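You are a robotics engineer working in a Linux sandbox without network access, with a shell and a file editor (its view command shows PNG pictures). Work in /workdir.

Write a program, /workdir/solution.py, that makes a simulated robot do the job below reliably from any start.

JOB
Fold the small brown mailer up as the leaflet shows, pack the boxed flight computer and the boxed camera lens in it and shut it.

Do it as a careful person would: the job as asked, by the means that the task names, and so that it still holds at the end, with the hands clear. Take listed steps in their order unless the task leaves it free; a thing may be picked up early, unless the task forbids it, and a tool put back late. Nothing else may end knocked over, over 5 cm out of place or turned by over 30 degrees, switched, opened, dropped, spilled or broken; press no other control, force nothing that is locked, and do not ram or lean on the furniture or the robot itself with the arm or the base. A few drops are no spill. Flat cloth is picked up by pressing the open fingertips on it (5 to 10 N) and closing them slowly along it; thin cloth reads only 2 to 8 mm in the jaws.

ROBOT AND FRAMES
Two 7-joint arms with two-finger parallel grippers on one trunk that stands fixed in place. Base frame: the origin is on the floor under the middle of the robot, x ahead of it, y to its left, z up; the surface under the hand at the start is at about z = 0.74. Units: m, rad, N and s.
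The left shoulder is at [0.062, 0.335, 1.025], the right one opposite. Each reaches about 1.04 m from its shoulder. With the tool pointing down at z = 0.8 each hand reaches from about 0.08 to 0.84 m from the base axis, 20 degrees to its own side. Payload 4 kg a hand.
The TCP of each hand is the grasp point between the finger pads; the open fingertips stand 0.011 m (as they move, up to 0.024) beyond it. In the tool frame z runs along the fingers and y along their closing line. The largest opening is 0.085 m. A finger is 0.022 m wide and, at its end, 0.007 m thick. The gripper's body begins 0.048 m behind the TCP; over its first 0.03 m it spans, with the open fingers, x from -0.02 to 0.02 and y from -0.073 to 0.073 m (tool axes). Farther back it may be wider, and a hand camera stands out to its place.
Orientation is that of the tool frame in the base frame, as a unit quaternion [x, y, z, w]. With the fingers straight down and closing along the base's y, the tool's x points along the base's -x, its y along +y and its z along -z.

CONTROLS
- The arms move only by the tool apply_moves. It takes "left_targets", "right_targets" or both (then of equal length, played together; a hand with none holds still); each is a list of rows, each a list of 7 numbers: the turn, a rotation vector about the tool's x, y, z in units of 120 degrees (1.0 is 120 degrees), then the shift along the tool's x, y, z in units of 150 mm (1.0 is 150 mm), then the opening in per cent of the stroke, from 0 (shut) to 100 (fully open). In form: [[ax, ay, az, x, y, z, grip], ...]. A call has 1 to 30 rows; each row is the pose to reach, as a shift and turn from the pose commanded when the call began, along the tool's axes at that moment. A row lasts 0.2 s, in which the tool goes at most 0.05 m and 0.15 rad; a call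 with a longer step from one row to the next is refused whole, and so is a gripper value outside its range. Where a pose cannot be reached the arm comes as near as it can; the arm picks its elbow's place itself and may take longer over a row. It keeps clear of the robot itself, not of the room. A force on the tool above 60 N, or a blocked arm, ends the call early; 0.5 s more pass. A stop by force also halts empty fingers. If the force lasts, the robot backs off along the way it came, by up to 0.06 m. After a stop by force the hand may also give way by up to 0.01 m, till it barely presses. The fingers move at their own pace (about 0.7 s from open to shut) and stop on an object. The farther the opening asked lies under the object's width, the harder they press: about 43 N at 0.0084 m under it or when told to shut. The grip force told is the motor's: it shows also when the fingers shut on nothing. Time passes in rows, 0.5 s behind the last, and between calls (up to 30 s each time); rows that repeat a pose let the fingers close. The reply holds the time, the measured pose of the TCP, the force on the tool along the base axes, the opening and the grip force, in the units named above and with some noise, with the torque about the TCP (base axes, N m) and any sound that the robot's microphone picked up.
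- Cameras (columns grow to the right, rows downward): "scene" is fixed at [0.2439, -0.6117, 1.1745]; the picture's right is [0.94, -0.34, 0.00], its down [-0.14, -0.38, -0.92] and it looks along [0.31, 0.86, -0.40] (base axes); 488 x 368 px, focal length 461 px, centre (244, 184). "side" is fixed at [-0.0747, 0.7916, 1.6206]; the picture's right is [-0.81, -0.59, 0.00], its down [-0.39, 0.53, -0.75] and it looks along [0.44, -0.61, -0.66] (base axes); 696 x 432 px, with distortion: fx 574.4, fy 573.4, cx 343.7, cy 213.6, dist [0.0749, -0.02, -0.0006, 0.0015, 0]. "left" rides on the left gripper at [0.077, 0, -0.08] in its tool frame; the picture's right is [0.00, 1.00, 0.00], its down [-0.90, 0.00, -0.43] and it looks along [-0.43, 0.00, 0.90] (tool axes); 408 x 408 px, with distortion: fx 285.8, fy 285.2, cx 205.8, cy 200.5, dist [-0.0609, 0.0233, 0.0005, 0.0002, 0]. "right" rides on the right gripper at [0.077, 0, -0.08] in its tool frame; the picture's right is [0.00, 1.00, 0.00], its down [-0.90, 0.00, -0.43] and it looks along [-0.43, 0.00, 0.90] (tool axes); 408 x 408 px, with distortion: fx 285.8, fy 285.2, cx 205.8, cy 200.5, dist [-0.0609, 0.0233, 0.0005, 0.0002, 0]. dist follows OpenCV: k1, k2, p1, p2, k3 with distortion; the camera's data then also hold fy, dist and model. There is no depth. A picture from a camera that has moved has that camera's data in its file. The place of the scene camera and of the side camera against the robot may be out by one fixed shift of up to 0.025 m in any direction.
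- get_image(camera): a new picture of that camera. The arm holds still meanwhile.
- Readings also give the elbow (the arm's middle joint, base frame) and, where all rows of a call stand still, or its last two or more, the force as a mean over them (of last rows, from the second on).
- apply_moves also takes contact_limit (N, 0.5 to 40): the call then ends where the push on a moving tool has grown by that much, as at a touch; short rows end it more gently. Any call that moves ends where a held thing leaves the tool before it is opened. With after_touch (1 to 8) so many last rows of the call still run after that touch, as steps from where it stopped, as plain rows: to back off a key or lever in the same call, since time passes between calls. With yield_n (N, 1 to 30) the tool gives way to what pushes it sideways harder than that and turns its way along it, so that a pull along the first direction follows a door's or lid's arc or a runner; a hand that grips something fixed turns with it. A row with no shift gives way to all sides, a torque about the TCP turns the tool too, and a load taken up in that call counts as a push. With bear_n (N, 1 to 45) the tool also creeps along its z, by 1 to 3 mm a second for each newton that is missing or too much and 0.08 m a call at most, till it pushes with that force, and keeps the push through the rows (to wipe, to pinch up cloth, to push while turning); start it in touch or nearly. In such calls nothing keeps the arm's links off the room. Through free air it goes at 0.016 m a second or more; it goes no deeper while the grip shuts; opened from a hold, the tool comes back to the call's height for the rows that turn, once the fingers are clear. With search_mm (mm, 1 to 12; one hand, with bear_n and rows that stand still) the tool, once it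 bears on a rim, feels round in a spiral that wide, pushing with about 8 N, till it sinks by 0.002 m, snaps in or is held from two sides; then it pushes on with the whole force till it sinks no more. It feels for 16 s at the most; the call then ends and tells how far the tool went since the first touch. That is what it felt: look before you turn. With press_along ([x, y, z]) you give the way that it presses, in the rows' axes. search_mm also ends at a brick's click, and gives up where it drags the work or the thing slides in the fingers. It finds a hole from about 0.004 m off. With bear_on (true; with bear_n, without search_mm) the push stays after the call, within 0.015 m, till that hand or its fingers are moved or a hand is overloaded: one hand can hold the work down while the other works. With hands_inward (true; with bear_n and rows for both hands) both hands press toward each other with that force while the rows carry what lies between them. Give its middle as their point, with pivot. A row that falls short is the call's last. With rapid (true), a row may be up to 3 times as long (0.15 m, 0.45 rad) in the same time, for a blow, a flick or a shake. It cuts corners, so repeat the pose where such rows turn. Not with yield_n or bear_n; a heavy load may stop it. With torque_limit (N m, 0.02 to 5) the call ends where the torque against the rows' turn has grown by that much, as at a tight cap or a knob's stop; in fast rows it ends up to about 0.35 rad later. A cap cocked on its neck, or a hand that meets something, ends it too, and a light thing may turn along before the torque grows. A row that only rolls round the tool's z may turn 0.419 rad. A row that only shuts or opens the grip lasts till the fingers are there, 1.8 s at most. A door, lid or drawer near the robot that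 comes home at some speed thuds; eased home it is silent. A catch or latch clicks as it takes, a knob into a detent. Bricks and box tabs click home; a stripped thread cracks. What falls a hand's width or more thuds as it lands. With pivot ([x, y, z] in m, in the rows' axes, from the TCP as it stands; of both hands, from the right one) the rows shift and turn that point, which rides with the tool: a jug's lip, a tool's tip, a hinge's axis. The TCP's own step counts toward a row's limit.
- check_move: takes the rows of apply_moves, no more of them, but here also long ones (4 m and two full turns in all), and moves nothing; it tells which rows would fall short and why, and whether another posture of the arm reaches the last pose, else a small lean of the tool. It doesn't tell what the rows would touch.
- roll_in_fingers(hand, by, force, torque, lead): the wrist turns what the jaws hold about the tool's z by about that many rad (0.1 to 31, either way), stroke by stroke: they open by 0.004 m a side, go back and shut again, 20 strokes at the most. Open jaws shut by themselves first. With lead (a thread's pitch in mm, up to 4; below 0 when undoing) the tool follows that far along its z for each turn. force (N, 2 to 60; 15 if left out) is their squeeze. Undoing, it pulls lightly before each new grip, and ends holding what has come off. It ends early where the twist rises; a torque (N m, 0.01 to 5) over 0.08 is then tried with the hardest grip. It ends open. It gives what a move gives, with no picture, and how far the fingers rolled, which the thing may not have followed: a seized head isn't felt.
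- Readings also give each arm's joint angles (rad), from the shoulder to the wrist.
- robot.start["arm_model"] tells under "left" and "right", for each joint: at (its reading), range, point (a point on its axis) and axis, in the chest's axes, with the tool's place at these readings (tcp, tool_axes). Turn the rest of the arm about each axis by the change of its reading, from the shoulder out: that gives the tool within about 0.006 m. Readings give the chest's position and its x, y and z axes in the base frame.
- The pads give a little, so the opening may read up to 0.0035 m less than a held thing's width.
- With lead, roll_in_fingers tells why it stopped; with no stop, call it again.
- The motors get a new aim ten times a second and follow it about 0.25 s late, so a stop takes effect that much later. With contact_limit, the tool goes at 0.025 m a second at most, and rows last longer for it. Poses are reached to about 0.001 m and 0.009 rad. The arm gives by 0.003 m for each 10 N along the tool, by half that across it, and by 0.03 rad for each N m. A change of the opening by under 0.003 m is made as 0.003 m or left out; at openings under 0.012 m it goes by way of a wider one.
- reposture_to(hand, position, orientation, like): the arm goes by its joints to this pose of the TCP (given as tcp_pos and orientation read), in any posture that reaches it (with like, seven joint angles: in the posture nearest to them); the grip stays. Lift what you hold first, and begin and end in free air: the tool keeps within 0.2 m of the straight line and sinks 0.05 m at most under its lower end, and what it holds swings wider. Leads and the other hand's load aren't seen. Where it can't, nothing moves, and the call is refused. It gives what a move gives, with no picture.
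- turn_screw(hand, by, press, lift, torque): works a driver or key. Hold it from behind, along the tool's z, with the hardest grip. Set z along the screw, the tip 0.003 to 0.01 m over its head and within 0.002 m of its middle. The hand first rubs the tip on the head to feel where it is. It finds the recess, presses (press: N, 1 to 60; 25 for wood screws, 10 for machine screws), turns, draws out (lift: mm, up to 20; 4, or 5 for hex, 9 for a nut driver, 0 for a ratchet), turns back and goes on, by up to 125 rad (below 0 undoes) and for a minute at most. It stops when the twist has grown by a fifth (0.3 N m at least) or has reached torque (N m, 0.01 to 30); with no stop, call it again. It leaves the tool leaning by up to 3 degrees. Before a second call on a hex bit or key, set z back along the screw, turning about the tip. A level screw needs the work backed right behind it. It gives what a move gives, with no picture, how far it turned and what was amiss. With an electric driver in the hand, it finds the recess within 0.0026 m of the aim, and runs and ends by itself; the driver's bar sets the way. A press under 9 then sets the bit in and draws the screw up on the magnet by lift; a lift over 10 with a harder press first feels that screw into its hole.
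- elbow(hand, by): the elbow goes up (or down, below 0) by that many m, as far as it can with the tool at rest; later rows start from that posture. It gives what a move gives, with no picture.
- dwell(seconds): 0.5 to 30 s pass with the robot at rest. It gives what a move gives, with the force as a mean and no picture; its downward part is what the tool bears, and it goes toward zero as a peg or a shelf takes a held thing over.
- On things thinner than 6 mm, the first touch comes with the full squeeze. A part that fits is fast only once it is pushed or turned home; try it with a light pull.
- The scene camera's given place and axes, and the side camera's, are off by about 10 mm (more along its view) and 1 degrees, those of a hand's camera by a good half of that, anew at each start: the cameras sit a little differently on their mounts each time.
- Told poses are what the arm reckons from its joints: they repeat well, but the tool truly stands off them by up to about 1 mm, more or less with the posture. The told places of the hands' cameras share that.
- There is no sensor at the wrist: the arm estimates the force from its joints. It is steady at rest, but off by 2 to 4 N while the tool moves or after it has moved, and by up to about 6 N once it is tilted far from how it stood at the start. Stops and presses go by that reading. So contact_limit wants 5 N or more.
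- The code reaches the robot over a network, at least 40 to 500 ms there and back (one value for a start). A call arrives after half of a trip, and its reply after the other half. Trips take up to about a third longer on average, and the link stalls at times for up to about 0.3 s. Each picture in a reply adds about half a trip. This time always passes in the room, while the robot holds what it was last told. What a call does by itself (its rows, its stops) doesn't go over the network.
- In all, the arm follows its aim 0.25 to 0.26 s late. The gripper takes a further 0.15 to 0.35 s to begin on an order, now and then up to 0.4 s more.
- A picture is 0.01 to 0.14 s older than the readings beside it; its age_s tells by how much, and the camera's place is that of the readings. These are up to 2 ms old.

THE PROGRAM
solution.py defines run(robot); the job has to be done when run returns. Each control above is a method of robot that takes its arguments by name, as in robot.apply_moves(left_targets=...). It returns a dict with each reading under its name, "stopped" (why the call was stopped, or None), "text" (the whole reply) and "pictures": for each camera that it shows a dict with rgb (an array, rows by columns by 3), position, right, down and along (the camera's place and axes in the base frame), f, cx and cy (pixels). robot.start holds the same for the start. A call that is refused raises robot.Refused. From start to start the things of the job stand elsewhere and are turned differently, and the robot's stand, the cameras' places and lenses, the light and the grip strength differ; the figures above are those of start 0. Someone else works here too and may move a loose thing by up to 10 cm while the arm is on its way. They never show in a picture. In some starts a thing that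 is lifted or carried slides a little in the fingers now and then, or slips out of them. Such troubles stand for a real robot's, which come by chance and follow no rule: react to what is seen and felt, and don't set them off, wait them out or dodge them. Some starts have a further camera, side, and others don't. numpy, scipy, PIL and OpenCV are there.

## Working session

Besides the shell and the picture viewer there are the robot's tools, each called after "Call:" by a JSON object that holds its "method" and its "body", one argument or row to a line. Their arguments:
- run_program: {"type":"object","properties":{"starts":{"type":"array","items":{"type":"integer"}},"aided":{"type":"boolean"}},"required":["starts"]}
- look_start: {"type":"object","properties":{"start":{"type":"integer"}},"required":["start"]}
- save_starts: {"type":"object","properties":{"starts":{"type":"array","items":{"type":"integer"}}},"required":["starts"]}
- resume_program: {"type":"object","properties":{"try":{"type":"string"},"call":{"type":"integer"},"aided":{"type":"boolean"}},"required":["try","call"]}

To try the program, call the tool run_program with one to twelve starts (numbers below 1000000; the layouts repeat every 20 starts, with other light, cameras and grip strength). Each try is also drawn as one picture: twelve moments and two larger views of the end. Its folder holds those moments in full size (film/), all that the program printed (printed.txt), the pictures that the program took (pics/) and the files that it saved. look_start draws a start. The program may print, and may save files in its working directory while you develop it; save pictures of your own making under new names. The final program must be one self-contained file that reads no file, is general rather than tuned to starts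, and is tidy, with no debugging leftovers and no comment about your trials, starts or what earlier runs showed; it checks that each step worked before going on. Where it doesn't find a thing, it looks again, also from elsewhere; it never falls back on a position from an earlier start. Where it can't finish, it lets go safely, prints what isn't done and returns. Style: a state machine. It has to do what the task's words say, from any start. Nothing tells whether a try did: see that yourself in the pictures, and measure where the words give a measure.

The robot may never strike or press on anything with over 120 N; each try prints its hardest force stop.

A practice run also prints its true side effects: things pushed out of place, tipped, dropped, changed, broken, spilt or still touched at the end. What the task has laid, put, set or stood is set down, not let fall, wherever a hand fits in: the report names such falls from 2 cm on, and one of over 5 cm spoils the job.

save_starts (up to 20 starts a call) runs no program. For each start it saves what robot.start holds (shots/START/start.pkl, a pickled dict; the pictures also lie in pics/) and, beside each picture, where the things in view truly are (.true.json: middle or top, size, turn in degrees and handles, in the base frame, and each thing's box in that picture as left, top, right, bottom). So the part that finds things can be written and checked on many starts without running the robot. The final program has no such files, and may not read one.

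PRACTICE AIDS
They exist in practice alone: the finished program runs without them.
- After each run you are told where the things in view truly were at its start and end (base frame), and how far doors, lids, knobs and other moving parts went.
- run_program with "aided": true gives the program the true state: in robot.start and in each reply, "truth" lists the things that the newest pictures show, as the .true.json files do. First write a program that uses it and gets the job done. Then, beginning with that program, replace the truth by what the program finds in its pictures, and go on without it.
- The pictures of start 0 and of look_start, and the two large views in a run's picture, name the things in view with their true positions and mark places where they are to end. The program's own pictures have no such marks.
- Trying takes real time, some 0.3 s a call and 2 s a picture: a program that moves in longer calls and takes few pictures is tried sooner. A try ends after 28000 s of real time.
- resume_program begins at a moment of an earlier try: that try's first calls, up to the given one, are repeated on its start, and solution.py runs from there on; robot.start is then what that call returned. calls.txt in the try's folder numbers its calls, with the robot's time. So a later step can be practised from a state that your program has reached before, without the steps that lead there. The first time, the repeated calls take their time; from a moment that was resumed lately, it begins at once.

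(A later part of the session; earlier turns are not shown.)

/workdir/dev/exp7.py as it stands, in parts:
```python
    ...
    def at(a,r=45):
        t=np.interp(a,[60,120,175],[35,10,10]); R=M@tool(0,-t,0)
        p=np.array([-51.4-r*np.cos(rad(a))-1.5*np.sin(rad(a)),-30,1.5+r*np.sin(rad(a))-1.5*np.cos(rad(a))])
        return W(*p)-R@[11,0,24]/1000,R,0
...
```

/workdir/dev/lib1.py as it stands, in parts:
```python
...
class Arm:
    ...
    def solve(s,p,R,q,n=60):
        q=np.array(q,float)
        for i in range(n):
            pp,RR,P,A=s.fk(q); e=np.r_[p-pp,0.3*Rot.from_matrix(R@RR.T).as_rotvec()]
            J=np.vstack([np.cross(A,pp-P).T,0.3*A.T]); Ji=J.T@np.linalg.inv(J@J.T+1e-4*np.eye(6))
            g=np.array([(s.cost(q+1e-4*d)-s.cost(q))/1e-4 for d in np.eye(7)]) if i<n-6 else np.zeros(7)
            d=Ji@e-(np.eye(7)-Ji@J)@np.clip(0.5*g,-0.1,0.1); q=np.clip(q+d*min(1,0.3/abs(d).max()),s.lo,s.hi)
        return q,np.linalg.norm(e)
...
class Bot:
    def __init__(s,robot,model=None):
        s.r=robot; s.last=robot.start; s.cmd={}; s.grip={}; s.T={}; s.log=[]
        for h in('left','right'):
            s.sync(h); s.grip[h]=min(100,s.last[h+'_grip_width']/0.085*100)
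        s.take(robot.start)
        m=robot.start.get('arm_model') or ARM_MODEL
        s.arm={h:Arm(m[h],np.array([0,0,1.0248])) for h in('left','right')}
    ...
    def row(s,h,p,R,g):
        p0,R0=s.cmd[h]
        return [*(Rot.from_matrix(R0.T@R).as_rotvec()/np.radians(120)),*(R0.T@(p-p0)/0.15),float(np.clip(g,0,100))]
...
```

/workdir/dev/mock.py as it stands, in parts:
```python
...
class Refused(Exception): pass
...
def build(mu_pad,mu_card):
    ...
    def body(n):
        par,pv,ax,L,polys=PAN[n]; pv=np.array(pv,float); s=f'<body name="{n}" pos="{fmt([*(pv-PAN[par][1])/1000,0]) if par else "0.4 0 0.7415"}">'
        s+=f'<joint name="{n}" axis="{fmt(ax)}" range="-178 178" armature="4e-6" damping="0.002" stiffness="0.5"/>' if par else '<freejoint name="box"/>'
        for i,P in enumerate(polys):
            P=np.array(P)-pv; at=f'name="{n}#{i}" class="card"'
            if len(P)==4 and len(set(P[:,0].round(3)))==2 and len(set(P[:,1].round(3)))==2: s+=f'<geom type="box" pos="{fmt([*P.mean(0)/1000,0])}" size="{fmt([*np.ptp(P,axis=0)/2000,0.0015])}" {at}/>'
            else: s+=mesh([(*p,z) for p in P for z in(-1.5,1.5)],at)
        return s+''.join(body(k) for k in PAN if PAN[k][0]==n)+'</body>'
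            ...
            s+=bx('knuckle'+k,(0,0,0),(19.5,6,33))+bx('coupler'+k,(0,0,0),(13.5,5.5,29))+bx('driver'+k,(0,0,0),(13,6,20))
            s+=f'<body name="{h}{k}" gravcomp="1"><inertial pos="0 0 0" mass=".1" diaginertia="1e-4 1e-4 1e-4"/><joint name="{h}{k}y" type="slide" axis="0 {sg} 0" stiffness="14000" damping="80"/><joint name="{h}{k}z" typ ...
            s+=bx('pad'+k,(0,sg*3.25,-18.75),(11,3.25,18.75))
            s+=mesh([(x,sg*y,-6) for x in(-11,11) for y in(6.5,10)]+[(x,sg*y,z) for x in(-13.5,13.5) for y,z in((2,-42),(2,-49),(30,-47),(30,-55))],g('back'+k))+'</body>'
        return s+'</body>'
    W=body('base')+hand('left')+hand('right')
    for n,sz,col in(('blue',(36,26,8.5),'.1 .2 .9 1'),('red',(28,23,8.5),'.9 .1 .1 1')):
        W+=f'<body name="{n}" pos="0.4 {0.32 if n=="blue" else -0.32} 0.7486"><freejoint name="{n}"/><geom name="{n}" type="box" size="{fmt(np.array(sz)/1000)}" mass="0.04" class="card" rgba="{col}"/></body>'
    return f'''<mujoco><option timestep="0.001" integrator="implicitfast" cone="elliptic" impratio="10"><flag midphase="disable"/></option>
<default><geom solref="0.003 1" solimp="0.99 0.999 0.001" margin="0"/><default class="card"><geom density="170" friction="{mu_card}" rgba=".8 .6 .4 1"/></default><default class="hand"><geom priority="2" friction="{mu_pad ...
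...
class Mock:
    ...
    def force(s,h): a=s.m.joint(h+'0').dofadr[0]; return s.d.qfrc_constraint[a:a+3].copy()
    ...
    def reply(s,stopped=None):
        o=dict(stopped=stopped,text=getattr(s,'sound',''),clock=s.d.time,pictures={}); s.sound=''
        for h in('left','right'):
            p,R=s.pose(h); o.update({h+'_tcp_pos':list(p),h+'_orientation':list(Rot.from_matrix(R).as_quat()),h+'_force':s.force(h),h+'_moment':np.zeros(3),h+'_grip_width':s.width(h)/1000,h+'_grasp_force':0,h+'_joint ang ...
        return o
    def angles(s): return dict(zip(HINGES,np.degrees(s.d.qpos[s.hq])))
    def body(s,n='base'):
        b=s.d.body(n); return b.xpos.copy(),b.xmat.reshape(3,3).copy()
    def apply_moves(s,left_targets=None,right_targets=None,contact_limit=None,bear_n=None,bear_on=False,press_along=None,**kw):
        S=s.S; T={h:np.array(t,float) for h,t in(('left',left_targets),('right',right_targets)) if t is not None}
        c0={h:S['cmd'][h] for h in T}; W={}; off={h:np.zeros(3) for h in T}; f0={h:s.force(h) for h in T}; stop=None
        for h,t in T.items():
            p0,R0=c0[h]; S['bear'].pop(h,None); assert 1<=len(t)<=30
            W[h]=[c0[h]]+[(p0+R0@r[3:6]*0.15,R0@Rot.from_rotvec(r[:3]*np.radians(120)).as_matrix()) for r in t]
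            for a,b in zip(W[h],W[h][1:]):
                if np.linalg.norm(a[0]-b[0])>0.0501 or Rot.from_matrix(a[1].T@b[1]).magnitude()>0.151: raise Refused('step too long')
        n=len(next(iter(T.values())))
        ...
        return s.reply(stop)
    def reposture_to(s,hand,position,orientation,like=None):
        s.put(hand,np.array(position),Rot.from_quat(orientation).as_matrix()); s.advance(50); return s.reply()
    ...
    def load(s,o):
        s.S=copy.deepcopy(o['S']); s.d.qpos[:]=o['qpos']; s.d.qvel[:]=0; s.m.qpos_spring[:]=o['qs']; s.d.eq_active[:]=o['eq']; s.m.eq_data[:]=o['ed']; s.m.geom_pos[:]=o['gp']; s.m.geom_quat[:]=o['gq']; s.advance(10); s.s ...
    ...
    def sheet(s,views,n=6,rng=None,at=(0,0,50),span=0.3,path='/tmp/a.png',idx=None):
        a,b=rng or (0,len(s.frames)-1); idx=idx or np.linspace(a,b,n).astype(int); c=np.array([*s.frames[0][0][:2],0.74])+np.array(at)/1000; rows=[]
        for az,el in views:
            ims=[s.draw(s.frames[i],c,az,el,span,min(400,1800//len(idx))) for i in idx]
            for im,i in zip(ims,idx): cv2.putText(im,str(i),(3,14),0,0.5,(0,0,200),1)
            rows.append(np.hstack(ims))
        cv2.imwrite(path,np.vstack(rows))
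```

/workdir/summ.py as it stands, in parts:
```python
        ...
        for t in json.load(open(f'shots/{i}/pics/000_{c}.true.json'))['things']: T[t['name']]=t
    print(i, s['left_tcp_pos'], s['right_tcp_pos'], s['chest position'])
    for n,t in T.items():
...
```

```bash
mkdir -p /workdir/src; cd /workdir; cat > src/a_head.py <<'E'
"""Folds the mailer, packs the two boxed parts in it and shuts it.

Lengths are in mm and angles in degrees unless noted; heights count from the table top.
The mailer's frame has its origin in the middle of the floor panel, u toward the lid and v to
the left.  Motions are written for the left hand and mirrored for the right one.
"""
import cv2
import numpy as np
from scipy.spatial.transform import Rotation

LEFT, RIGHT = 1, -1
HAND = {LEFT: "left", RIGHT: "right"}
TABLE_Z = 740.0
STROKE = 85.0
TRAVEL_Z = 260.0


class StepFailed(Exception):
    """A step did not have the effect that it should have."""


def sin(degrees):
    return np.sin(np.radians(degrees))


def cos(degrees):
    return np.cos(np.radians(degrees))


def wrap(degrees, period=360.0):
    return (degrees + period / 2) % period - period / 2


def turned(degrees, xy):
    """The plane vector(s) xy turned counter-clockwise."""
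    return np.asarray(xy, float) @ np.array([[cos(degrees), sin(degrees)], [-sin(degrees), cos(degrees)]])


def rotation(vector_degrees):
    return cv2.Rodrigues(np.radians(np.asarray(vector_degrees, float)))[0]


def rotation_vector(matrix):
    return Rotation.from_matrix(matrix).as_rotvec()


E
cat > src/b_motion.py <<'E'
# ---------------------------------------------------------------- arms and hands
#
# A "key" is a hand pose as nine numbers: x, y, z of a chosen point at the fingertips; the
# compass bearing of the hand's camera; the wrist's lean toward x and toward y; the opening;
# and the place of that chosen point along the tool's x and y.

def fingertip_reach(opening):
    """How far the fingertips stand beyond the TCP."""
    return np.sqrt(57.5 ** 2 - (opening / 2 - 5.7) ** 2) - 33.2


def tool_pose(key):
    """TCP position (m) and tool axes of a key."""
    x, y, z, bearing, lean_x, lean_y, opening, at_x, at_y = key
    upright = np.array([[cos(bearing), sin(bearing), 0], [sin(bearing), -cos(bearing), 0], [0, 0, -1]])
    axes = rotation([-lean_y, lean_x, 0]) @ upright
    return ([x, y, z + TABLE_Z] - axes @ [at_x, at_y, fingertip_reach(opening)]) / 1000, axes


def moved(key, shift=(0, 0, 0), opening=None):
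    key = key.copy()
    key[:3] += shift
    if opening is not None:
        key[6] = opening
    return key


def raised(key, height=TRAVEL_Z):
    return moved(key, (0, 0, max(0.0, height - key[2])))


def subdivided(start, keys, step, turn=0.12):
    """Keys from start on, no farther apart than step (mm) and turn (rad)."""
    out = []
    for key in keys:
        (p0, r0), (p1, r1) = tool_pose(start), tool_pose(key)
        swing = np.radians(np.linalg.norm(key[3:6] - start[3:6]))
        way = max(1000 * np.linalg.norm(p1 - p0), np.linalg.norm(key[:3] - start[:3]))
        n = int(max(1, np.ceil(way / step - 1e-6), np.ceil(swing / turn)))
        out += [start + (key - start) * i / n for i in range(1, n + 1)]
        start = key
    return out


class Arm:
    """Kinematics of one arm, used to pick postures that keep its joints off their ends."""

    def __init__(self, model, chest, side):
        self.side = side
        self.at = np.array(model["at"])
        self.axes = np.array(model["axis"]) / np.linalg.norm(model["axis"], axis=1)[:, None]
        self.points = np.array(model["point"]) + chest
        self.low, self.high = np.array(model["range"]).T
        self.tcp = np.array(model["tcp"]) + chest
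        self.tool = Rotation.from_matrix(np.array(model["tool_axes"]).T).as_matrix()

    def forward(self, q):
        """TCP, tool axes, joint points and joint axes for a batch of postures."""
        frame, origin = np.tile(np.eye(3), (len(q), 1, 1)), np.zeros((len(q), 3))
        points, axes = [], []
        for axis, point, angle in zip(self.axes, self.points, (q - self.at).T[:, :, None, None]):
            points.append(frame @ point + origin)
            axes.append(frame @ axis)
            k = np.cross(np.eye(3), axis)
            frame = frame @ (np.eye(3) + np.sin(angle) * k + (1 - np.cos(angle)) * k @ k)
            origin = points[-1] - frame @ point
        return frame @ self.tcp + origin, frame @ self.tool, np.stack(points, 1), np.stack(axes, 1)

    def reach(self, q, key, rounds):
        """The postures q moved to the key by the least joint motion, and how awkward each is."""
        position, orientation = tool_pose(key)
        for _ in range(rounds):
            tcp, tool, points, axes = self.forward(q)
            miss = np.hstack([position - tcp, 0.3 * rotation_vector(orientation @ tool.transpose(0, 2, 1))])
            jacobian = np.concatenate([np.cross(axes, tcp[:, None] - points), 0.3 * axes], 2)
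            normal = jacobian.transpose(0, 2, 1) @ jacobian + 1e-4 * np.eye(6)
            step = (jacobian @ np.linalg.solve(normal, miss[..., None]))[..., 0]
            q = np.clip(q + step / np.maximum(1, abs(step).max(1, keepdims=True) / 0.5), self.low, self.high)
        room = np.minimum(q - self.low, self.high - q)
        elbow = points[:, 3]
        cost = (np.exp(-room / 0.15).sum(1) * 3 + np.exp(-(q[:, 5] / 0.3) ** 2) + 0.1 * q[:, 2] ** 2
                + 8 * np.maximum(0, 0.17 - self.side * elbow[:, 1]) + 8 * np.maximum(0, 1.15 - elbow[:, 2]))
        return q, cost + 300 * np.maximum(0, np.linalg.norm(miss, axis=1) - 0.003)

    def follow(self, q, start, keys):
        """The postures q at the end of the keys, and the worst awkwardness on the way."""
        worst = np.zeros(len(q))
        for key in subdivided(start, keys, 50, 0.2):
            q, cost = self.reach(q, key, 3)
            worst = np.maximum(worst, cost)
        return q, worst

    def best_posture(self, keys):
        """The posture at the first key from which the others are followed most easily."""
        seeds = np.array([[0.5, 0.5, swivel, 1.7, roll, bend, spin] for swivel in (-0.9, -0.45, 0, 0.45, 0.9)
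                          for roll in (-1.5, 0, 1.5) for bend in (-0.8, 0.9) for spin in (-1.8, 0, 1.8)])
        q, cost = self.reach(seeds, keys[0], 20)
        worst = np.maximum(cost, self.follow(q, keys[0], keys[1:])[1])
        return q[worst.argmin()], worst.min()


class Hands:
    """Moves the hands through keys and keeps track of what they were last told."""

    def __init__(self, robot):
        self.robot = robot
        self.reading = robot.start
        chest = np.array(robot.start["chest position"])
        self.arm = {side: Arm(robot.start["arm_model"][name], chest, side) for side, name in HAND.items()}
        self.key = {side: self.measured_key(side) for side in HAND}

    def read(self, side, what):
        return np.array(self.reading[f"{HAND[side]}_{what}"], float)

    def opening(self, side):
        return 1000 * float(self.read(side, "grip_width"))

    def measured_key(self, side):
        axes = Rotation.from_quat(self.read(side, "orientation")).as_matrix()
        wrist = -axes[:, 2]
        lean = wrist[:2] / max(np.linalg.norm(wrist[:2]), 1e-9) * np.degrees(np.arccos(np.clip(wrist[2], -1, 1)))
        camera = rotation([lean[1], -lean[0], 0]) @ axes[:, 0]
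        bearing = wrap(np.degrees(np.arctan2(camera[1], camera[0])) + 40 * side) - 40 * side
        opening = np.clip(self.opening(side), 0, STROKE)
        tip = 1000 * self.read(side, "tcp_pos") + axes[:, 2] * fingertip_reach(opening) - [0, 0, TABLE_Z]
        return np.array([*tip, bearing, *lean, opening, 0, 0])

    def lag(self, side):
        """Where the hand is, less where it was sent."""
        return 1000 * (self.read(side, "tcp_pos") - tool_pose(self.key[side])[0])

    def settle(self, side):
        """Takes the hand's measured place for the commanded one; exact when it bears no load."""
        self.key[side] = moved(self.key[side], self.lag(side))

    def rows(self, side, keys):
        p0, r0 = tool_pose(self.key[side])
        return [[*rotation_vector(r0.T @ r) / np.radians(120), *r0.T @ (p - p0) / 0.15, 100 * key[6] / STROKE]
                for key, (p, r) in zip(keys, map(tool_pose, keys))]

    def send(self, side, keys, **options):
        self.reading = self.robot.apply_moves(**{HAND[side] + "_targets": self.rows(side, keys)}, **options)
        self.key[side] = keys[-1]
        if "out of reach" in self.reading["text"] or (self.reading["stopped"] and "contact_limit" not in options):
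            self.key[side] = moved(self.measured_key(side), opening=keys[-1][6])
            raise StepFailed(f"the {HAND[side]} hand was held up")

    def move(self, side, *keys, step=40.0):
        """Goes through the keys, by at most step mm in each row."""
        self.play(side, subdivided(self.key[side], keys, step))

    def play(self, side, rows):
        for first in range(0, len(rows), 30):
            self.send(side, rows[first:first + 30])

    def shift(self, side, shift, step=40.0):
        self.move(side, moved(self.key[side], shift), step=step)

    def set_opening(self, side, opening):
        self.send(side, [moved(self.key[side], opening=opening)] * 2)

    def touch(self, side, shift, force=6):
        """Moves by shift at most, and tells whether it stopped at something."""
        self.send(side, subdivided(self.key[side], [moved(self.key[side], shift)], 3)[:30], contact_limit=force)
        if self.reading["stopped"]:
            self.settle(side)
        return bool(self.reading["stopped"])

    def bear(self, side, force, direction, rows=None, stay=False):
        """Pushes in a direction of the base frame, standing still or going through rows."""
        along = tool_pose(self.key[side])[1].T @ direction
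        self.send(side, rows or [self.key[side]] * 4, bear_n=force, press_along=list(along), **({"bear_on": True} if stay else {}))
        self.settle(side)

    def approach(self, side, keys):
        """Travels to the first key, arriving in a posture that suits all of them."""
        arm, here = self.arm[side], self.key[side]
        above = raised(keys[0])
        way = [raised(here), above]
        posture, best = arm.best_posture([above, *keys])
        as_it_is = arm.follow(self.read(side, "joint angles")[None], here, [*way, *keys])[1][0]
        self.note(side, best, as_it_is)
        if as_it_is < best + 0.35:
            self.move(side, *way, keys[0])
            return
        self.move(side, way[0])
        position, axes = tool_pose(above)
        self.reading = self.robot.reposture_to(hand=HAND[side], position=list(position), like=list(posture),
                                               orientation=list(Rotation.from_matrix(axes).as_quat()))
        self.key[side] = above
        self.move(side, above, keys[0])

    def note(self, *what):
        pass


E
cat > src/d_skills.py <<'E'
# ---------------------------------------------------------------- folding

class Folder:
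    def key(self, side, u, v, z, bearing=0, lean=(0, 0), opening=0, at=(0, 0)):
        """A key given in the mailer's frame; at is the chosen fingertip point of the upright hand, in u and v."""
        x, y, yaw = self.mailer.place
        bearing, at_u, at_v = side * bearing, at[0], side * at[1]
        return np.array([*(x, y) + turned(yaw, [u, side * v]), z, bearing + yaw, *turned(yaw, [lean[0], side * lean[1]]),
                         opening, at_u * cos(bearing) + at_v * sin(bearing), at_u * sin(bearing) - at_v * cos(bearing)])

    def way(self, side, u, v, z):
        """A direction given in the mailer's frame."""
        return np.array([*turned(self.mailer.place[2], [u, side * v]), z])

    def park(self, side):
        hands = self.hands
        hands.move(side, raised(hands.key[side]), np.array([400, 380 * side, TRAVEL_Z, 0, 0, 0, STROKE, 0, 0]))

    def press_down(self, side, key, force=30, then=()):
        hands = self.hands
        hands.approach(side, [moved(key, (0, 0, 12)), key, *then][:1] + [key, *then])
        if not hands.touch(side, (0, 0, -25)):
            raise StepFailed("nothing to press on")
        hands.bear(side, force, (0, 0, -1), stay=True)

    def let_go(self, side):
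        self.hands.shift(side, (0, 0, 25), step=10)
        self.hands.settle(side)

    def crank(self, side, start, inward, radius, angle, then=()):
        hands = self.hands
        hands.approach(side, [moved(start, -5 * inward + (0, 0, 12)), start, *then])
        if not hands.touch(side, (0, 0, -25)):
            raise StepFailed("no table")
        hands.shift(side, 4 * inward + (0, 0, 0.3))
        hands.bear(side, 12, inward)
        self.log('push', side)

        def arc(a):
            return radius * (inward * (1 - cos(a)) + (0, 0, sin(a)))
        for a in range(0, angle, 15):
            rows = [moved(hands.key[side], arc(b) - arc(a)) for b in np.linspace(a, a + 15, 11)[1:]]
            hands.bear(side, 12, inward * cos(a + 7) - (0, 0, sin(a + 7)), rows)
            self.log('crank', side)
            if np.linalg.norm(hands.key[side][:3] - rows[-1][:3]) > 9:
                raise StepFailed("the finger slipped off the flap")

    def fold_front_wall(self, side):
        hands = self.hands
        self.press_down(-side, self.key(-side, 35, 45, 5, lean=(0, 35)))

        def finger(angle, radius, v):
            return self.key(side, -51.4 - radius * cos(angle) - 1.5 * sin(angle), v,
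                            1.5 + radius * sin(angle) - 1.5 * cos(angle), at=(11, 0))
        sweep = [finger(a, 46, 25) for a in range(100, 151, 5)]
        self.crank(side, finger(0, 59.3, -30), self.way(side, 1, 0, 0), 59.3, 60, sweep)
        hands.move(side, finger(70, 62, -30), finger(80, 61, -30), step=3)
        hands.settle(side)
        self.log('80', side)
        hands.move(side, finger(88, 46, -30), finger(95, 46, 25), *sweep, step=4)
        self.log('over', side)
        hands.move(side, *sweep[::-2], finger(70, 50, 25), finger(65, 75, 25), step=10)
        self.park(side)
        self.let_go(-side)
        self.park(-side)
E
cat > dev/harness.py <<'E'
"""Runs skills on the mock.  exec'd after the src parts."""
import sys,pickle,time; sys.path.insert(0,'/workdir/dev')
import mock as MK
for f in('a_head','b_motion','d_skills'): exec(open(f'/workdir/src/{f}.py').read())
_S=pickle.load(open('/workdir/shots/0/start.pkl','rb'))
class ArmMock(MK.Mock):
    """adds least-norm joint tracking"""
    def setup(s):
        s.arms={h:Arm(_S['arm_model'][h],np.array(_S['chest position']),sd) for sd,h in HAND.items()}; s.worst={}
    def as_key(s,h,p,R):
        H=Hands.__new__(Hands); H.reading={h+'_orientation':Rotation.from_matrix(R).as_quat(),h+'_tcp_pos':p,h+'_grip_width':0}
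        return H.measured_key(1 if h=='left' else -1)
    def track(s,h,p,R,n=3):
        q,c=s.arms[h].reach(s.S['q'+h][None],s.as_key(h,p,R),n); s.S['q'+h]=q[0]
        if c[0]>s.worst.get(h,(0,))[0]: s.worst[h]=(round(c[0],2),q[0].round(2))
    def reply(s,stopped=None):
        o=super().reply(stopped); o['arm_model']=_S['arm_model']; o['chest position']=_S['chest position']
        if not hasattr(s,'arms'):
            s.setup()
            for h in s.arms: s.S['q'+h]=np.array([0.1,0.1,0,2,0,1.1,0]); s.track(h,*s.S['cmd'][h],20)
        for h in s.arms: o[h+'_joint angles']=s.S['q'+h]
        return o
    def apply_moves(s,**kw):
        c0=dict(s.S['cmd']); o=super().apply_moves(**kw)
        for h in s.arms:
            if h+'_targets' in kw:
                if not o['stopped']:
                    for r in np.array(kw[h+'_targets']): s.track(h,c0[h][0]+c0[h][1]@r[3:6]*0.15,c0[h][1]@rotation(r[:3]*120))
                s.track(h,*s.S['cmd'][h]); o[h+'_joint angles']=s.S['q'+h]
        return o
    def reposture_to(s,hand,position,orientation,like): print('   reposture',hand,np.round(like,2)); s.S['q'+hand]=np.array(like); return super().reposture_to(hand,position,orientation)
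class Truth:
    def __init__(s,r): s.r=r; s.err=np.zeros(3); s.update()
    def update(s):
        p,R=s.r.body(); s.place=np.array([p[0]*1000,p[1]*1000,np.degrees(np.arctan2(R[1,0],R[0,0]))])+s.err; s.angle=s.r.angles()
class Dev(Folder):
    quiet=False
    def __init__(s,state=None,**kw):
        s.r=ArmMock(**kw)
        if state: s.r.load(pickle.load(open(f'/tmp/st_{state}.pkl','rb')))
        s.hands=Hands(s.r); s.mailer=Truth(s.r); s.p0=s.mailer.place.copy()
        s.hands.note=lambda sd,b,a: s.quiet or print(f'   approach {HAND[sd]} best {b:.2f} as is {a:.2f}')
    def look(s): s.mailer.update()
    def save(s,n): pickle.dump(s.r.save(),open(f'/tmp/st_{n}.pkl','wb'))
    def log(s,tag,side=None,force=False):
        if s.quiet and not force: return
        r=s.r; p,R=r.body(); t=''
        if side: k=moved(s.hands.key[side],s.hands.lag(side)); x,y,a=s.mailer.place; t=f"{np.r_[turned(-a,k[:2]-[x,y]),k[2]].round(1)} F{r.force(HAND[side]).round(1)} w{s.hands.opening(side):.1f}"
        print(f'[{len(r.frames)}] {tag}',t,'box',(np.array([p[0]*1000,p[1]*1000,np.degrees(np.arctan2(R[1,0],R[0,0]))])-s.mailer.place+s.mailer.err).round(1),f'tilt{np.degrees(np.arccos(min(1,R[2,2]))):.0f}',' '.join(f'{k}{v:.0f}' for k,v in r.angles().items() if abs(v)>1.5),r.d.eq_active if r.d.eq_active.any() else '')
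        print('      ',' '.join(f"{a.replace('left','L').replace('right','R')}/{b.replace('left','L').replace('right','R')}:{f:.1f}" for (a,b),f in r.touch.items() if f>0.15)); r.touch={}
    def end(s): s.log('end',force=True); print('worst',s.r.worst,'time',round(s.r.d.time))
E
cat > /tmp/t.py <<'E'
exec(open('/workdir/dev/harness.py').read())
d=Dev(x=0.38); t=time.time()
try: d.fold_front_wall(RIGHT)
except StepFailed as e: print('FAILED',e)
d.end(); d.save('front'); print(time.time()-t)
E
python3 /tmp/t.py
```

```text
   approach left best 0.23 as is 0.59
   reposture left [ 0.52  0.23  0.33  1.89 -0.8   1.05  0.21]
   approach right best 0.16 as is 0.47
[57] push [-109.6   29.7    0.3] F[-11.8  -1.1   0.3] w-0.0 box [ 1.  -0.1  0.1] tilt0  
       base/L.padn:30.0 R.padp/table:3.5 R.padn/table:3.5 fw/R.padp:3.8 fw/R.padn:8.5
[69] crank [-107.5   29.6   15.4] F[-12.1  -1.2  -0.6] w-0.0 box [ 1.4 -0.1  0.2] tilt0 fw15 
       base/L.padn:29.9 fw/R.padp:3.7 fw/R.padn:8.6
[81] crank [-101.3   29.7   30.5] F[-11.8  -1.1   2.7] w-0.0 box [ 1.7 -0.1  0.2] tilt0 fw30 
       base/L.padn:29.9 fw/R.padp:4.3 fw/R.padn:9.1
[93] crank [-91.3  29.8  43.5] F[-10.6  -0.8   5.8] w-0.0 box [ 1.9 -0.1  0.2] tilt0 fw46 
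       base/L.padn:29.8 fw/R.padp:5.3 fw/R.padn:7.4
[105] crank [-78.1  29.9  53.3] F[-8.6 -0.5  8.5] w-0.0 box [ 2.  -0.1  0.2] tilt0 fw62 
       base/L.padn:29.8 fw/R.padp:5.7 fw/R.padn:6.5
[114] 80 [-61.   30.1  58.9] F[0. 0. 0.] w0.0 box [ 1.9 -0.1  0.2] tilt0 fw31 
       base/L.padn:29.8 fw/R.padp:3.6 fw/R.padn:4.1
[158] over [-12.3 -25.   25.8] F[0. 0. 0.] w0.0 box [ 1.8 -0.1  0.2] tilt0 fw31 
       base/L.padn:29.8
[211] end  box [1.8 0.1 0.2] tilt0 fw31 
       base/L.padn:29.8
worst {'left': (np.float64(0.23), array([ 0.35,  0.75,  0.13,  2.14, -1.47,  0.68,  1.12])), 'right': (np.float64(0.49), array([ 0.87,  0.7 , -0.29,  1.98,  0.38,  0.51, -1.43]))} time 43
11.890845775604248
```

```bash
cd /workdir; python3 - <<'E'
import re
s=open('src/d_skills.py').read()
s=s.replace("finger(70, 62, -30), finger(80, 61, -30), step=3","finger(70, 55, -30), finger(80, 51, -30), step=3")
s+='''
    def hold_side_flap(self, side):
        self.press_down(side, self.key(side, 0, 162, 5, bearing=90, lean=(0, 25), opening=68))

    def fold_back_wall(self, side):
        hands = self.hands
        self.hold_side_flap(-side)

        def finger(angle, radius, lean=15):
            return self.key(side, 51.4 + radius * cos(angle) + 1.5 * sin(angle), 10,
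                            radius * sin(angle) - 1.5 * cos(angle) + 1.5, lean=(0, lean), at=(-11, 6.5))
        rise = [finger(a, np.interp(a, [0, 5, 15, 60, 80], [210, 209, 207, 205, 195])) for a in range(1, 101, 3)]
        over = [finger(a, r) for a, r in ((110, 190), (118, 150), (118, 100), (118, 50), (130, 50), (140, 50), (150, 50))]
        start = finger(0, 218)
        hands.approach(side, [moved(start, (0, 0, 12)), *rise, *over])
        if not hands.touch(side, (0, 0, -25)):
            raise StepFailed("no table")
        hands.move(side, moved(finger(0, 210), (0, 0, hands.key[side][2] + 0.3)), step=2)
        self.log('push', side)
        for part in (rise[:3], rise[3:10], rise[10:20], rise[20:], *[[k] for k in over]):
            hands.move(side, *part, step=6)
            self.log('rise', side)
        hands.move(side, finger(118, 55), finger(100, 60), finger(80, 62), step=8)
        self.log('back', side)
'''
open('src/d_skills.py','w').write(s)
E
cat > /tmp/t.py <<'E'
exec(open('/workdir/dev/harness.py').read())
d=Dev(x=0.38); t=time.time(); d.quiet=True
try: d.fold_front_wall(RIGHT); d.end(); d.save('front'); d.look(); d.quiet=False; n=len(d.r.frames); d.fold_back_wall(RIGHT)
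except StepFailed as e: print('FAILED',e)
d.end(); print(time.time()-t); d.r.sheet([(-90,3),(-150,35)],n=6,rng=(n+60,len(d.r.frames)-20),at=(70,0,110),span=0.45)
E
python3 /tmp/t.py
```

```text
   reposture left [ 0.52  0.23  0.33  1.89 -0.8   1.05  0.21]
FAILED the right hand was held up
[117] end  box [ 2.1 -0.1  0.2] tilt0 fw39 
       base/L.padn:30.0 R.padp/table:3.5 R.padn/table:3.5 fw/R.padp:30.1 fw/R.padn:30.2
worst {'left': (np.float64(0.23), array([ 0.35,  0.75,  0.13,  2.14, -1.47,  0.68,  1.12])), 'right': (np.float64(0.49), array([ 0.87,  0.7 , -0.29,  1.98,  0.38,  0.51, -1.43]))} time 24
9.743261814117432Traceback (most recent call last):
  File "/tmp/t.py", line 5, in <module>
    d.end(); print(time.time()-t); d.r.sheet([(-90,3),(-150,35)],n=6,rng=(n+60,len(d.r.frames)-20),at=(70,0,110),span=0.45)
                                                                          ^
NameError: name 'n' is not defined. Did you mean: 'np'?
```

View /tmp/a.png

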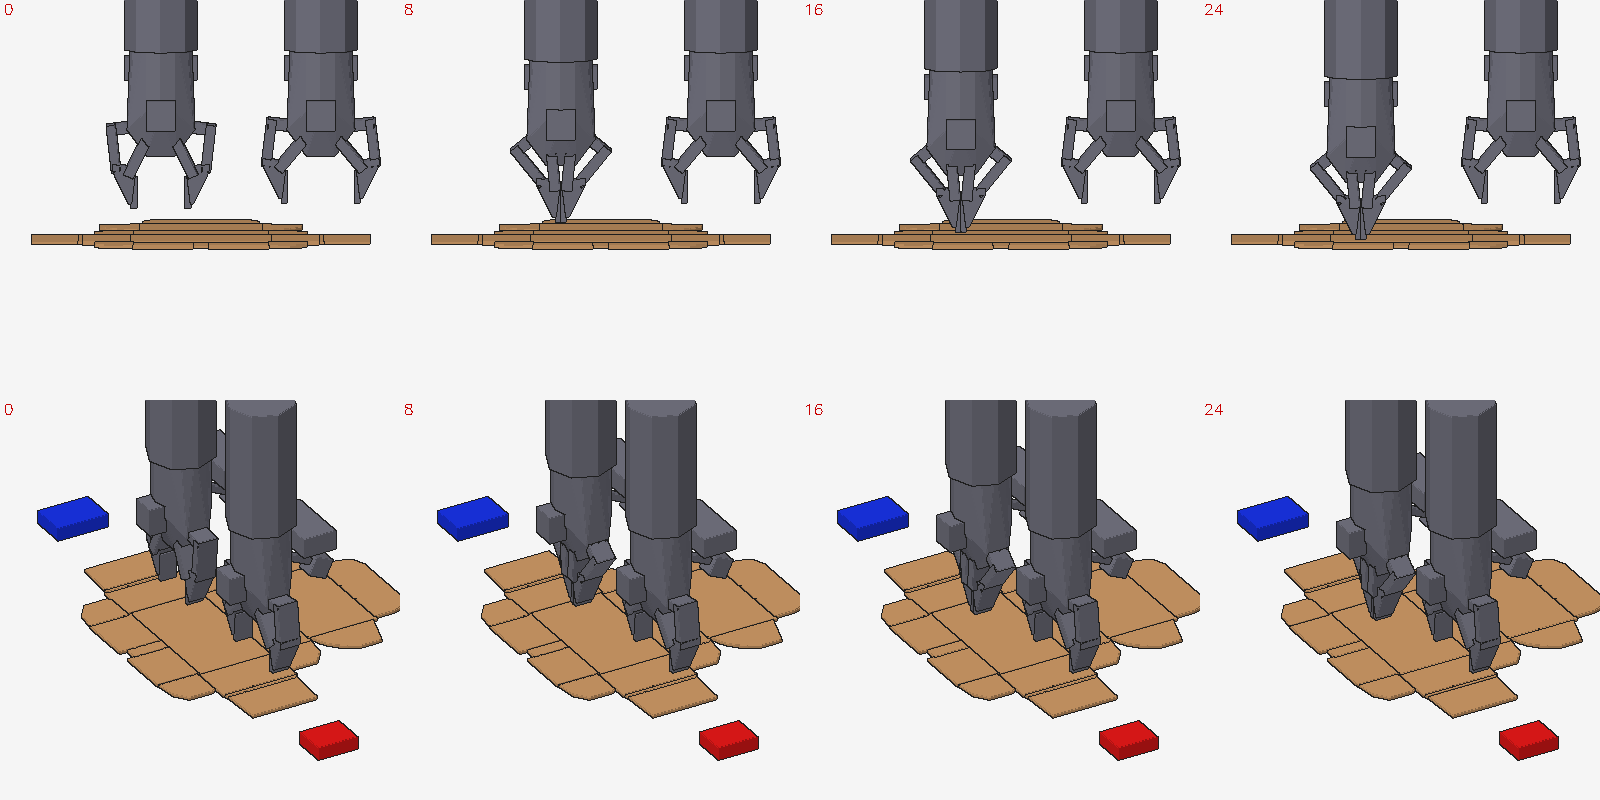

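```bash
cd /workdir; python3 - <<'E'
s=open('src/d_skills.py').read()
a=s.index("        self.crank(side, finger(0, 59.3"); b=s.index("        self.log('over', side)")
s=s[:a]+'''        self.crank(side, finger(0, 59.3, -30), self.way(side, 1, 0, 0), 59.3, 75, sweep)
        hands.move(side, finger(55, 63, -30), finger(35, 68, -30), step=6)
        hands.settle(side)
        self.log('released', side)
        hands.move(side, self.key(side, -112, 25, 35, at=(11, 0)), self.key(side, -108, 25, 12, at=(11, 0)))
        hands.move(side, self.key(side, -103, 25, 12, at=(11, 0)), self.key(side, -84, 25, 42, at=(11, 0)), finger(88, 46, 25), *sweep, step=4)
'''+s[b:]
a=s.index("        rise = [finger(a, np.interp"); 
s=s[:a]+'''        lift = [finger(a, np.interp(a, [0, 5, 15, 40], [210, 209, 208, 207])) for a in range(1, 42, 2)]
        rise = [finger(a, np.interp(a, [10, 20, 60, 80], [206, 204, 200, 195])) for a in range(10, 101, 5)]
        over = [finger(a, r) for a, r in ((110, 190), (118, 150), (118, 100), (118, 50), (130, 50), (140, 50), (150, 50))]
        start = finger(0, 218)
        hands.approach(side, [moved(start, (0, 0, 12)), *rise, *over])
        if not hands.touch(side, (0, 0, -25)):
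            raise StepFailed("no table")
        hands.move(side, moved(finger(0, 210), (0, 0, hands.key[side][2] + 0.3)), step=2)
        self.log('push', side)
        for part in (lift[:3], lift[3:10], lift[10:], [finger(30, 212), finger(20, 218), finger(10, 220)], rise[:3], rise[3:10], rise[10:], *[[k] for k in over]):
            hands.move(side, *part, step=8)
            self.log('rise', side)
        hands.move(side, finger(118, 55), finger(100, 60), finger(80, 62), step=8)
        self.log('back', side)
'''
open('src/d_skills.py','w').write(s)
E
cat > /tmp/t.py <<'E'
exec(open('/workdir/dev/harness.py').read())
d=Dev(x=0.38); t=time.time(); n=0
try: d.fold_front_wall(RIGHT); d.end(); d.save('front'); d.look(); d.quiet=False; n=len(d.r.frames); d.fold_back_wall(RIGHT)
except StepFailed as e: print('FAILED',e)
d.end(); print(time.time()-t); d.r.sheet([(-90,3),(-150,35)],n=6,rng=(n+60,len(d.r.frames)-20),at=(70,0,110),span=0.45)
E
python3 /tmp/t.py
```

```text
   approach left best 0.23 as is 0.59
   reposture left [ 0.52  0.23  0.33  1.89 -0.8   1.05  0.21]
   approach right best 0.16 as is 0.47
[57] push [-109.6   29.7    0.3] F[-11.8  -1.1   0.3] w-0.0 box [ 1.  -0.1  0.1] tilt0  
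       base/L.padn:30.0 R.padp/table:3.5 R.padn/table:3.5 fw/R.padp:3.8 fw/R.padn:8.5
[69] crank [-107.5   29.6   15.4] F[-12.1  -1.2  -0.6] w-0.0 box [ 1.4 -0.1  0.2] tilt0 fw15 
       base/L.padn:29.9 fw/R.padp:3.7 fw/R.padn:8.6
[81] crank [-101.3   29.7   30.5] F[-11.8  -1.1   2.7] w-0.0 box [ 1.7 -0.1  0.2] tilt0 fw30 
       base/L.padn:29.9 fw/R.padp:4.3 fw/R.padn:9.1
[93] crank [-91.3  29.8  43.5] F[-10.6  -0.8   5.8] w-0.0 box [ 1.9 -0.1  0.2] tilt0 fw46 
       base/L.padn:29.8 fw/R.padp:5.3 fw/R.padn:7.4
[105] crank [-78.1  29.9  53.3] F[-8.6 -0.5  8.5] w-0.0 box [ 2.  -0.1  0.2] tilt0 fw62 
       base/L.padn:29.8 fw/R.padp:5.7 fw/R.padn:6.5
[117] crank [-62.8  29.9  59.1] F[-6.  -0.2 10.5] w-0.0 box [ 2.  -0.1  0.2] tilt0 fw77 
       base/L.padn:29.8 fw/R.padp:5.8 fw/R.padn:6.2
[128] released [-106.3   30.1   36.3] F[0. 0. 0.] w0.0 box [ 2.  -0.1  0.2] tilt0 fw37 
       base/L.padn:29.8 fw/R.padp:5.7 fw/R.padn:5.9
[179] over [-15.9 -24.9  32.5] F[-12.4   0.2  23.5] w0.0 box [ 2.1 -0.2  0.3] tilt0 fw139 lfe-13 rfe-13 
       base/L.padn:29.8 fw/R.backn:5.5 fw/R.backp:3.0 fw/R.padp:12.5 fw/R.padn:13.4 base/lfe:143.3 base/rfe:143.3 lfe/low:13.1 rfe/row:13.1
[232] end  box [2.1 0.1 0.3] tilt0 fw72 
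       base/lfe:142.7 base/rfe:142.7 base/L.padn:29.8 fw/R.padp:12.4 fw/R.padn:13.4 lfe/low:8.8 rfe/row:8.8 fw/R.backn:0.9
worst {'left': (np.float64(0.23), array([ 0.35,  0.75,  0.13,  2.14, -1.47,  0.68,  1.12])), 'right': (np.float64(0.49), array([ 0.87,  0.7 , -0.29,  1.98,  0.38,  0.51, -1.43]))} time 47
   approach left best 0.61 as is 0.61
   approach right best 0.35 as is 0.35
[301] push [ 2.627e+02 -1.070e+01  1.000e-01] F[ 4.  -2.5  0.1] w-0.0 box [-1.2 -0.  -0.3] tilt0 fw72 
       L.padp/liw:16.4 L.padn/liw:16.7 R.padp/table:7.2 R.padp/t:2.4 R.padn/t:3.6
[306] rise [261.2 -10.8  18.1] F[ 5.3 -2.8  0.2] w0.2 box [-1.9  0.1 -0.5] tilt0 fw72 bw2 l3 
       R.padp/t:6.1 R.padn/t:2.6 L.padp/liw:16.8 L.padn/liw:14.1
[315] rise [249.5 -10.5  67.7] F[ 4.  -1.7  0.6] w0.1 box [-3.2  0.3 -0.8] tilt1 fw72 bw9 l11 t5 
       R.padp/t:5.4 L.padp/liw:16.6 L.padn/liw:16.2
[328] rise [209.3 -10.3 136.2] F[ 2.3 -0.8  0.6] w0.0 box [-4.7  0.3 -1.3] tilt1 fw72 bw26 l16 t6 
       R.padp/t:3.6 L.padp/liw:16.9 L.padn/liw:16.2
[346] rise [268.3 -10.   38. ] F[0. 0. 0.] w0.0 box [-4.9  0.  -1.4] tilt0 fw72 bw6 
       R.padp/t:1.9 L.padp/liw:16.5 L.padn/liw:16.5
[356] rise [243.6 -10.   69.7] F[0. 0. 0.] w-0.0 box [-5.  -0.  -1.4] tilt0 fw72 bw6 
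       L.padp/liw:16.4 L.padn/liw:16.6
[379] rise [167.6 -10.  164.7] F[0. 0. 0.] w-0.0 box [-5.4 -0.1 -1.6] tilt0 fw72 bw6 
       L.padp/liw:16.2 L.padn/liw:16.7
[408] rise [ 19.  -10.  193.6] F[0. 0. 0.] w-0.0 box [-5.9 -0.2 -1.7] tilt0 fw72 bw6 
       L.padp/liw:16.2 L.padn/liw:16.7
[415] rise [-12.2 -10.  180.4] F[0. 0. 0.] w0.0 box [-6.  -0.3 -1.8] tilt0 fw72 bw6 
       L.padp/liw:16.2 L.padn/liw:16.6
[423] rise [-17.7 -10.  134.5] F[0. 0. 0.] w0.0 box [-6.1 -0.3 -1.8] tilt0 fw72 bw6 
       L.padp/liw:16.2 L.padn/liw:16.4
[432] rise [  5.8 -10.   90.3] F[0. 0. 0.] w0.0 box [-6.4 -0.3 -1.9] tilt0 fw72 bw6 
       L.padp/liw:16.3 L.padn/liw:16.4
[441] rise [ 29.3 -10.   46.2] F[0. 0. 0.] w0.0 box [-6.6 -0.4 -2. ] tilt0 fw72 bw6 
       L.padp/liw:16.1 L.padn/liw:16.8
[445] rise [ 20.4 -10.   40.6] F[0. 0. 0.] w0.0 box [-6.7 -0.4 -2. ] tilt0 fw72 bw6 
       L.padp/liw:16.1 L.padn/liw:16.4
[449] rise [ 14.1 -10.   34.6] F[0. 0. 0.] w0.0 box [-6.7 -0.4 -2. ] tilt0 fw72 bw6 
       L.padp/liw:16.3 L.padn/liw:16.5
[453] rise [  8.8 -10.   27.6] F[0. 0. 0.] w0.0 box [-6.8 -0.4 -2. ] tilt0 fw72 bw6 
       L.padp/liw:16.2 L.padn/liw:16.5
[465] back [ 63.6 -10.   62.1] F[0. 0. 0.] w0.0 box [-7.  -0.5 -2.1] tilt0 fw72 bw6 
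       L.padp/liw:16.3 L.padn/liw:16.4
[465] end  box [-7.  -0.5 -2.1] tilt0 fw72 bw6 
       
worst {'left': (np.float64(0.61), array([ 0.29,  0.71,  0.27,  2.29, -1.41,  0.62, -0.3 ])), 'right': (np.float64(0.49), array([ 0.87,  0.7 , -0.29,  1.98,  0.38,  0.51, -1.43]))} time 94
35.704529762268066
```

View /tmp/a.png

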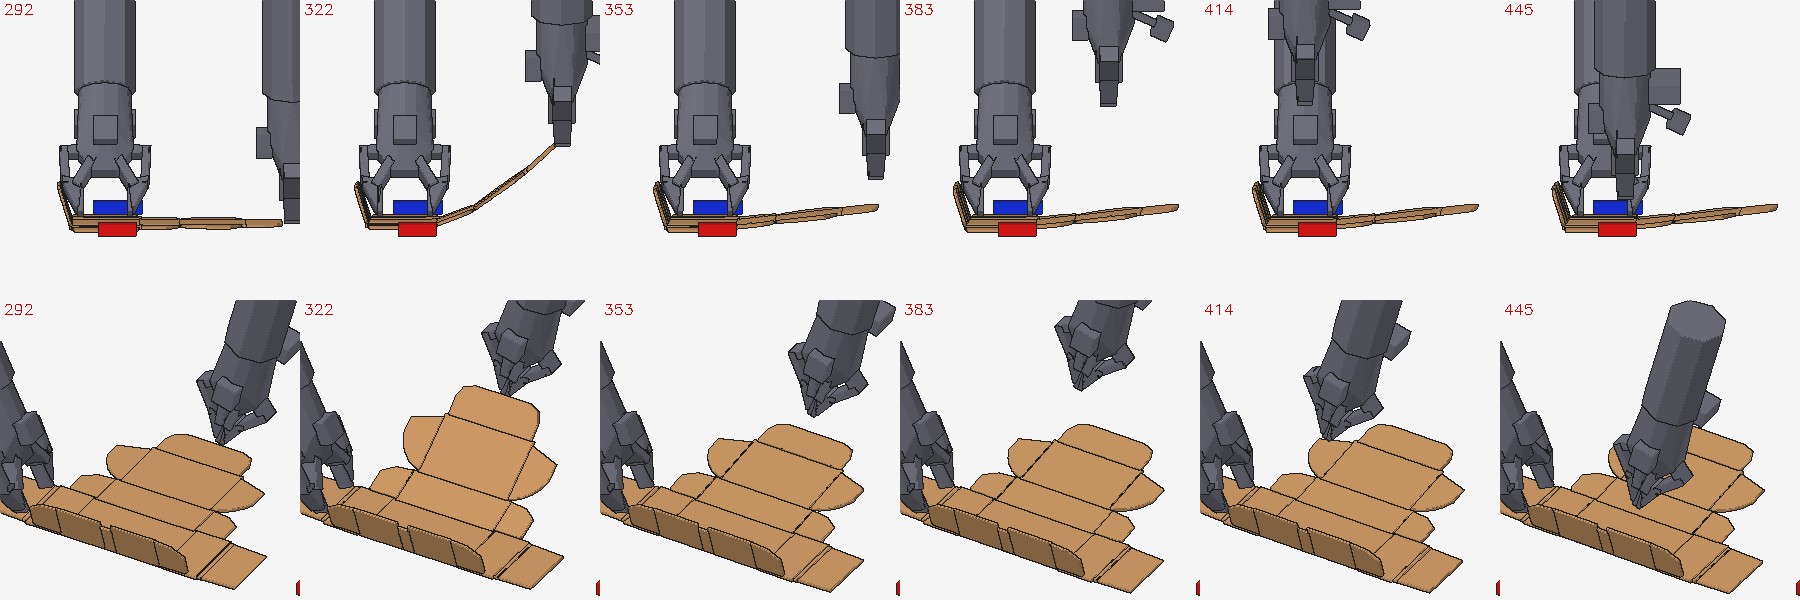

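```bash
cd /workdir; sed -i 's/impratio="10"/impratio="100"/' dev/mock.py; python3 - <<'E'
s=open('src/d_skills.py').read()
a=s.index("        lift = [finger(a, np.interp"); 
s=s[:a]+'''        lift = [finger(a, np.interp(a, [0, 5, 15, 60], [210, 209, 208, 207])) for a in range(1, 62, 2)]
        rise = [finger(a, np.interp(a, [10, 20, 60, 80], [212, 204, 196, 190])) for a in range(10, 101, 5)]
        over = [finger(a, r) for a, r in ((110, 190), (118, 150), (118, 100), (118, 50), (130, 50), (140, 50), (150, 50))]
        start = finger(0, 218)
        hands.approach(side, [moved(start, (0, 0, 12)), *rise, *over])
        if not hands.touch(side, (0, 0, -25)):
            raise StepFailed("no table")
        hands.move(side, moved(finger(0, 210), (0, 0, hands.key[side][2] + 0.3)), step=2)
        for part in (lift, [finger(50, 212), finger(35, 216), finger(20, 220), finger(10, 220)], rise[:3], rise[3:10], rise[10:], over[:2], over[2:4], over[4:]):
            hands.move(side, *part, step=8)
            self.log('rise', side)
        hands.move(side, finger(118, 55), finger(100, 60), finger(75, 70), step=8)
        self.log('back', side)
'''
open('src/d_skills.py','w').write(s)
s=open('dev/harness.py').read()
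s=s.replace("import mock as MK","import mock as MK\nMK.np.set_printoptions(suppress=True,linewidth=200)").replace("if f>0.15))","if f>0.15 and not(f>10 and f<35 and s.r.S.get('holder','#') in a+b)))")
open('dev/harness.py','w').write(s)
E
cat > /tmp/t.py <<'E'
exec(open('/workdir/dev/harness.py').read())
d=Dev('front'); t=time.time(); n=0; d.r.S['holder']='left'
try: d.fold_back_wall(RIGHT); d.save('back')
except StepFailed as e: print('FAILED',e)
d.end(); print(time.time()-t); d.r.sheet([(-90,3),(-150,35)],n=6,rng=(n+110,len(d.r.frames)-16),at=(70,0,110),span=0.45)
E
python3 /tmp/t.py
```

```text
   approach left best 0.61 as is 0.61
   approach right best 0.35 as is 0.35
[104] rise [153.1 -10.  181.6] F[0. 0. 0.] w-0.0 box [-1.9 -0.1 -0.6] tilt0 fw72 bw2 l2 
       R.padp/table:7.2 R.padn/t:4.0 R.padp/t:6.7
[132] rise [268.3 -10.   38. ] F[0. 0. 0.] w-0.0 box [-1.9 -0.3 -0.6] tilt0 fw72 bw2 l2 
       
[141] rise [243.6 -10.   69.7] F[0. 0. 0.] w-0.0 box [-2.  -0.3 -0.6] tilt0 fw72 bw2 l2 
       
[164] rise [165.6 -10.  161.8] F[0. 0. 0.] w0.0 box [-2.  -0.3 -0.7] tilt0 fw72 bw2 l2 
       
[193] rise [ 19.9 -10.  188.7] F[0. 0. 0.] w0.0 box [-2.2 -0.4 -0.8] tilt0 fw72 bw2 l2 
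       
[206] rise [-17.7 -10.  134.5] F[0. 0. 0.] w0.0 box [-2.3 -0.4 -0.8] tilt0 fw72 bw2 l2 
       
[222] rise [ 29.3 -10.   46.2] F[0. 0. 0.] w0.0 box [-2.4 -0.4 -0.8] tilt0 fw72 bw2 l2 
       
[230] rise [  8.8 -10.   27.6] F[0. 0. 0.] w0.0 box [-2.4 -0.4 -0.9] tilt0 fw72 bw2 l2 
       
[243] back [ 71.  -10.   68.6] F[0. 0. 0.] w0.0 box [-2.5 -0.4 -0.9] tilt0 fw72 bw2 l2 
       
[243] end  box [-2.5 -0.4 -0.9] tilt0 fw72 bw2 l2 
       
worst {'left': (np.float64(0.61), array([ 0.29,  0.71,  0.27,  2.29, -1.41,  0.62, -0.3 ])), 'right': (np.float64(0.35), array([ 0.34,  0.95, -0.2 ,  0.47, -0.08,  1.62, -0.45]))} time 49
34.713141441345215
```

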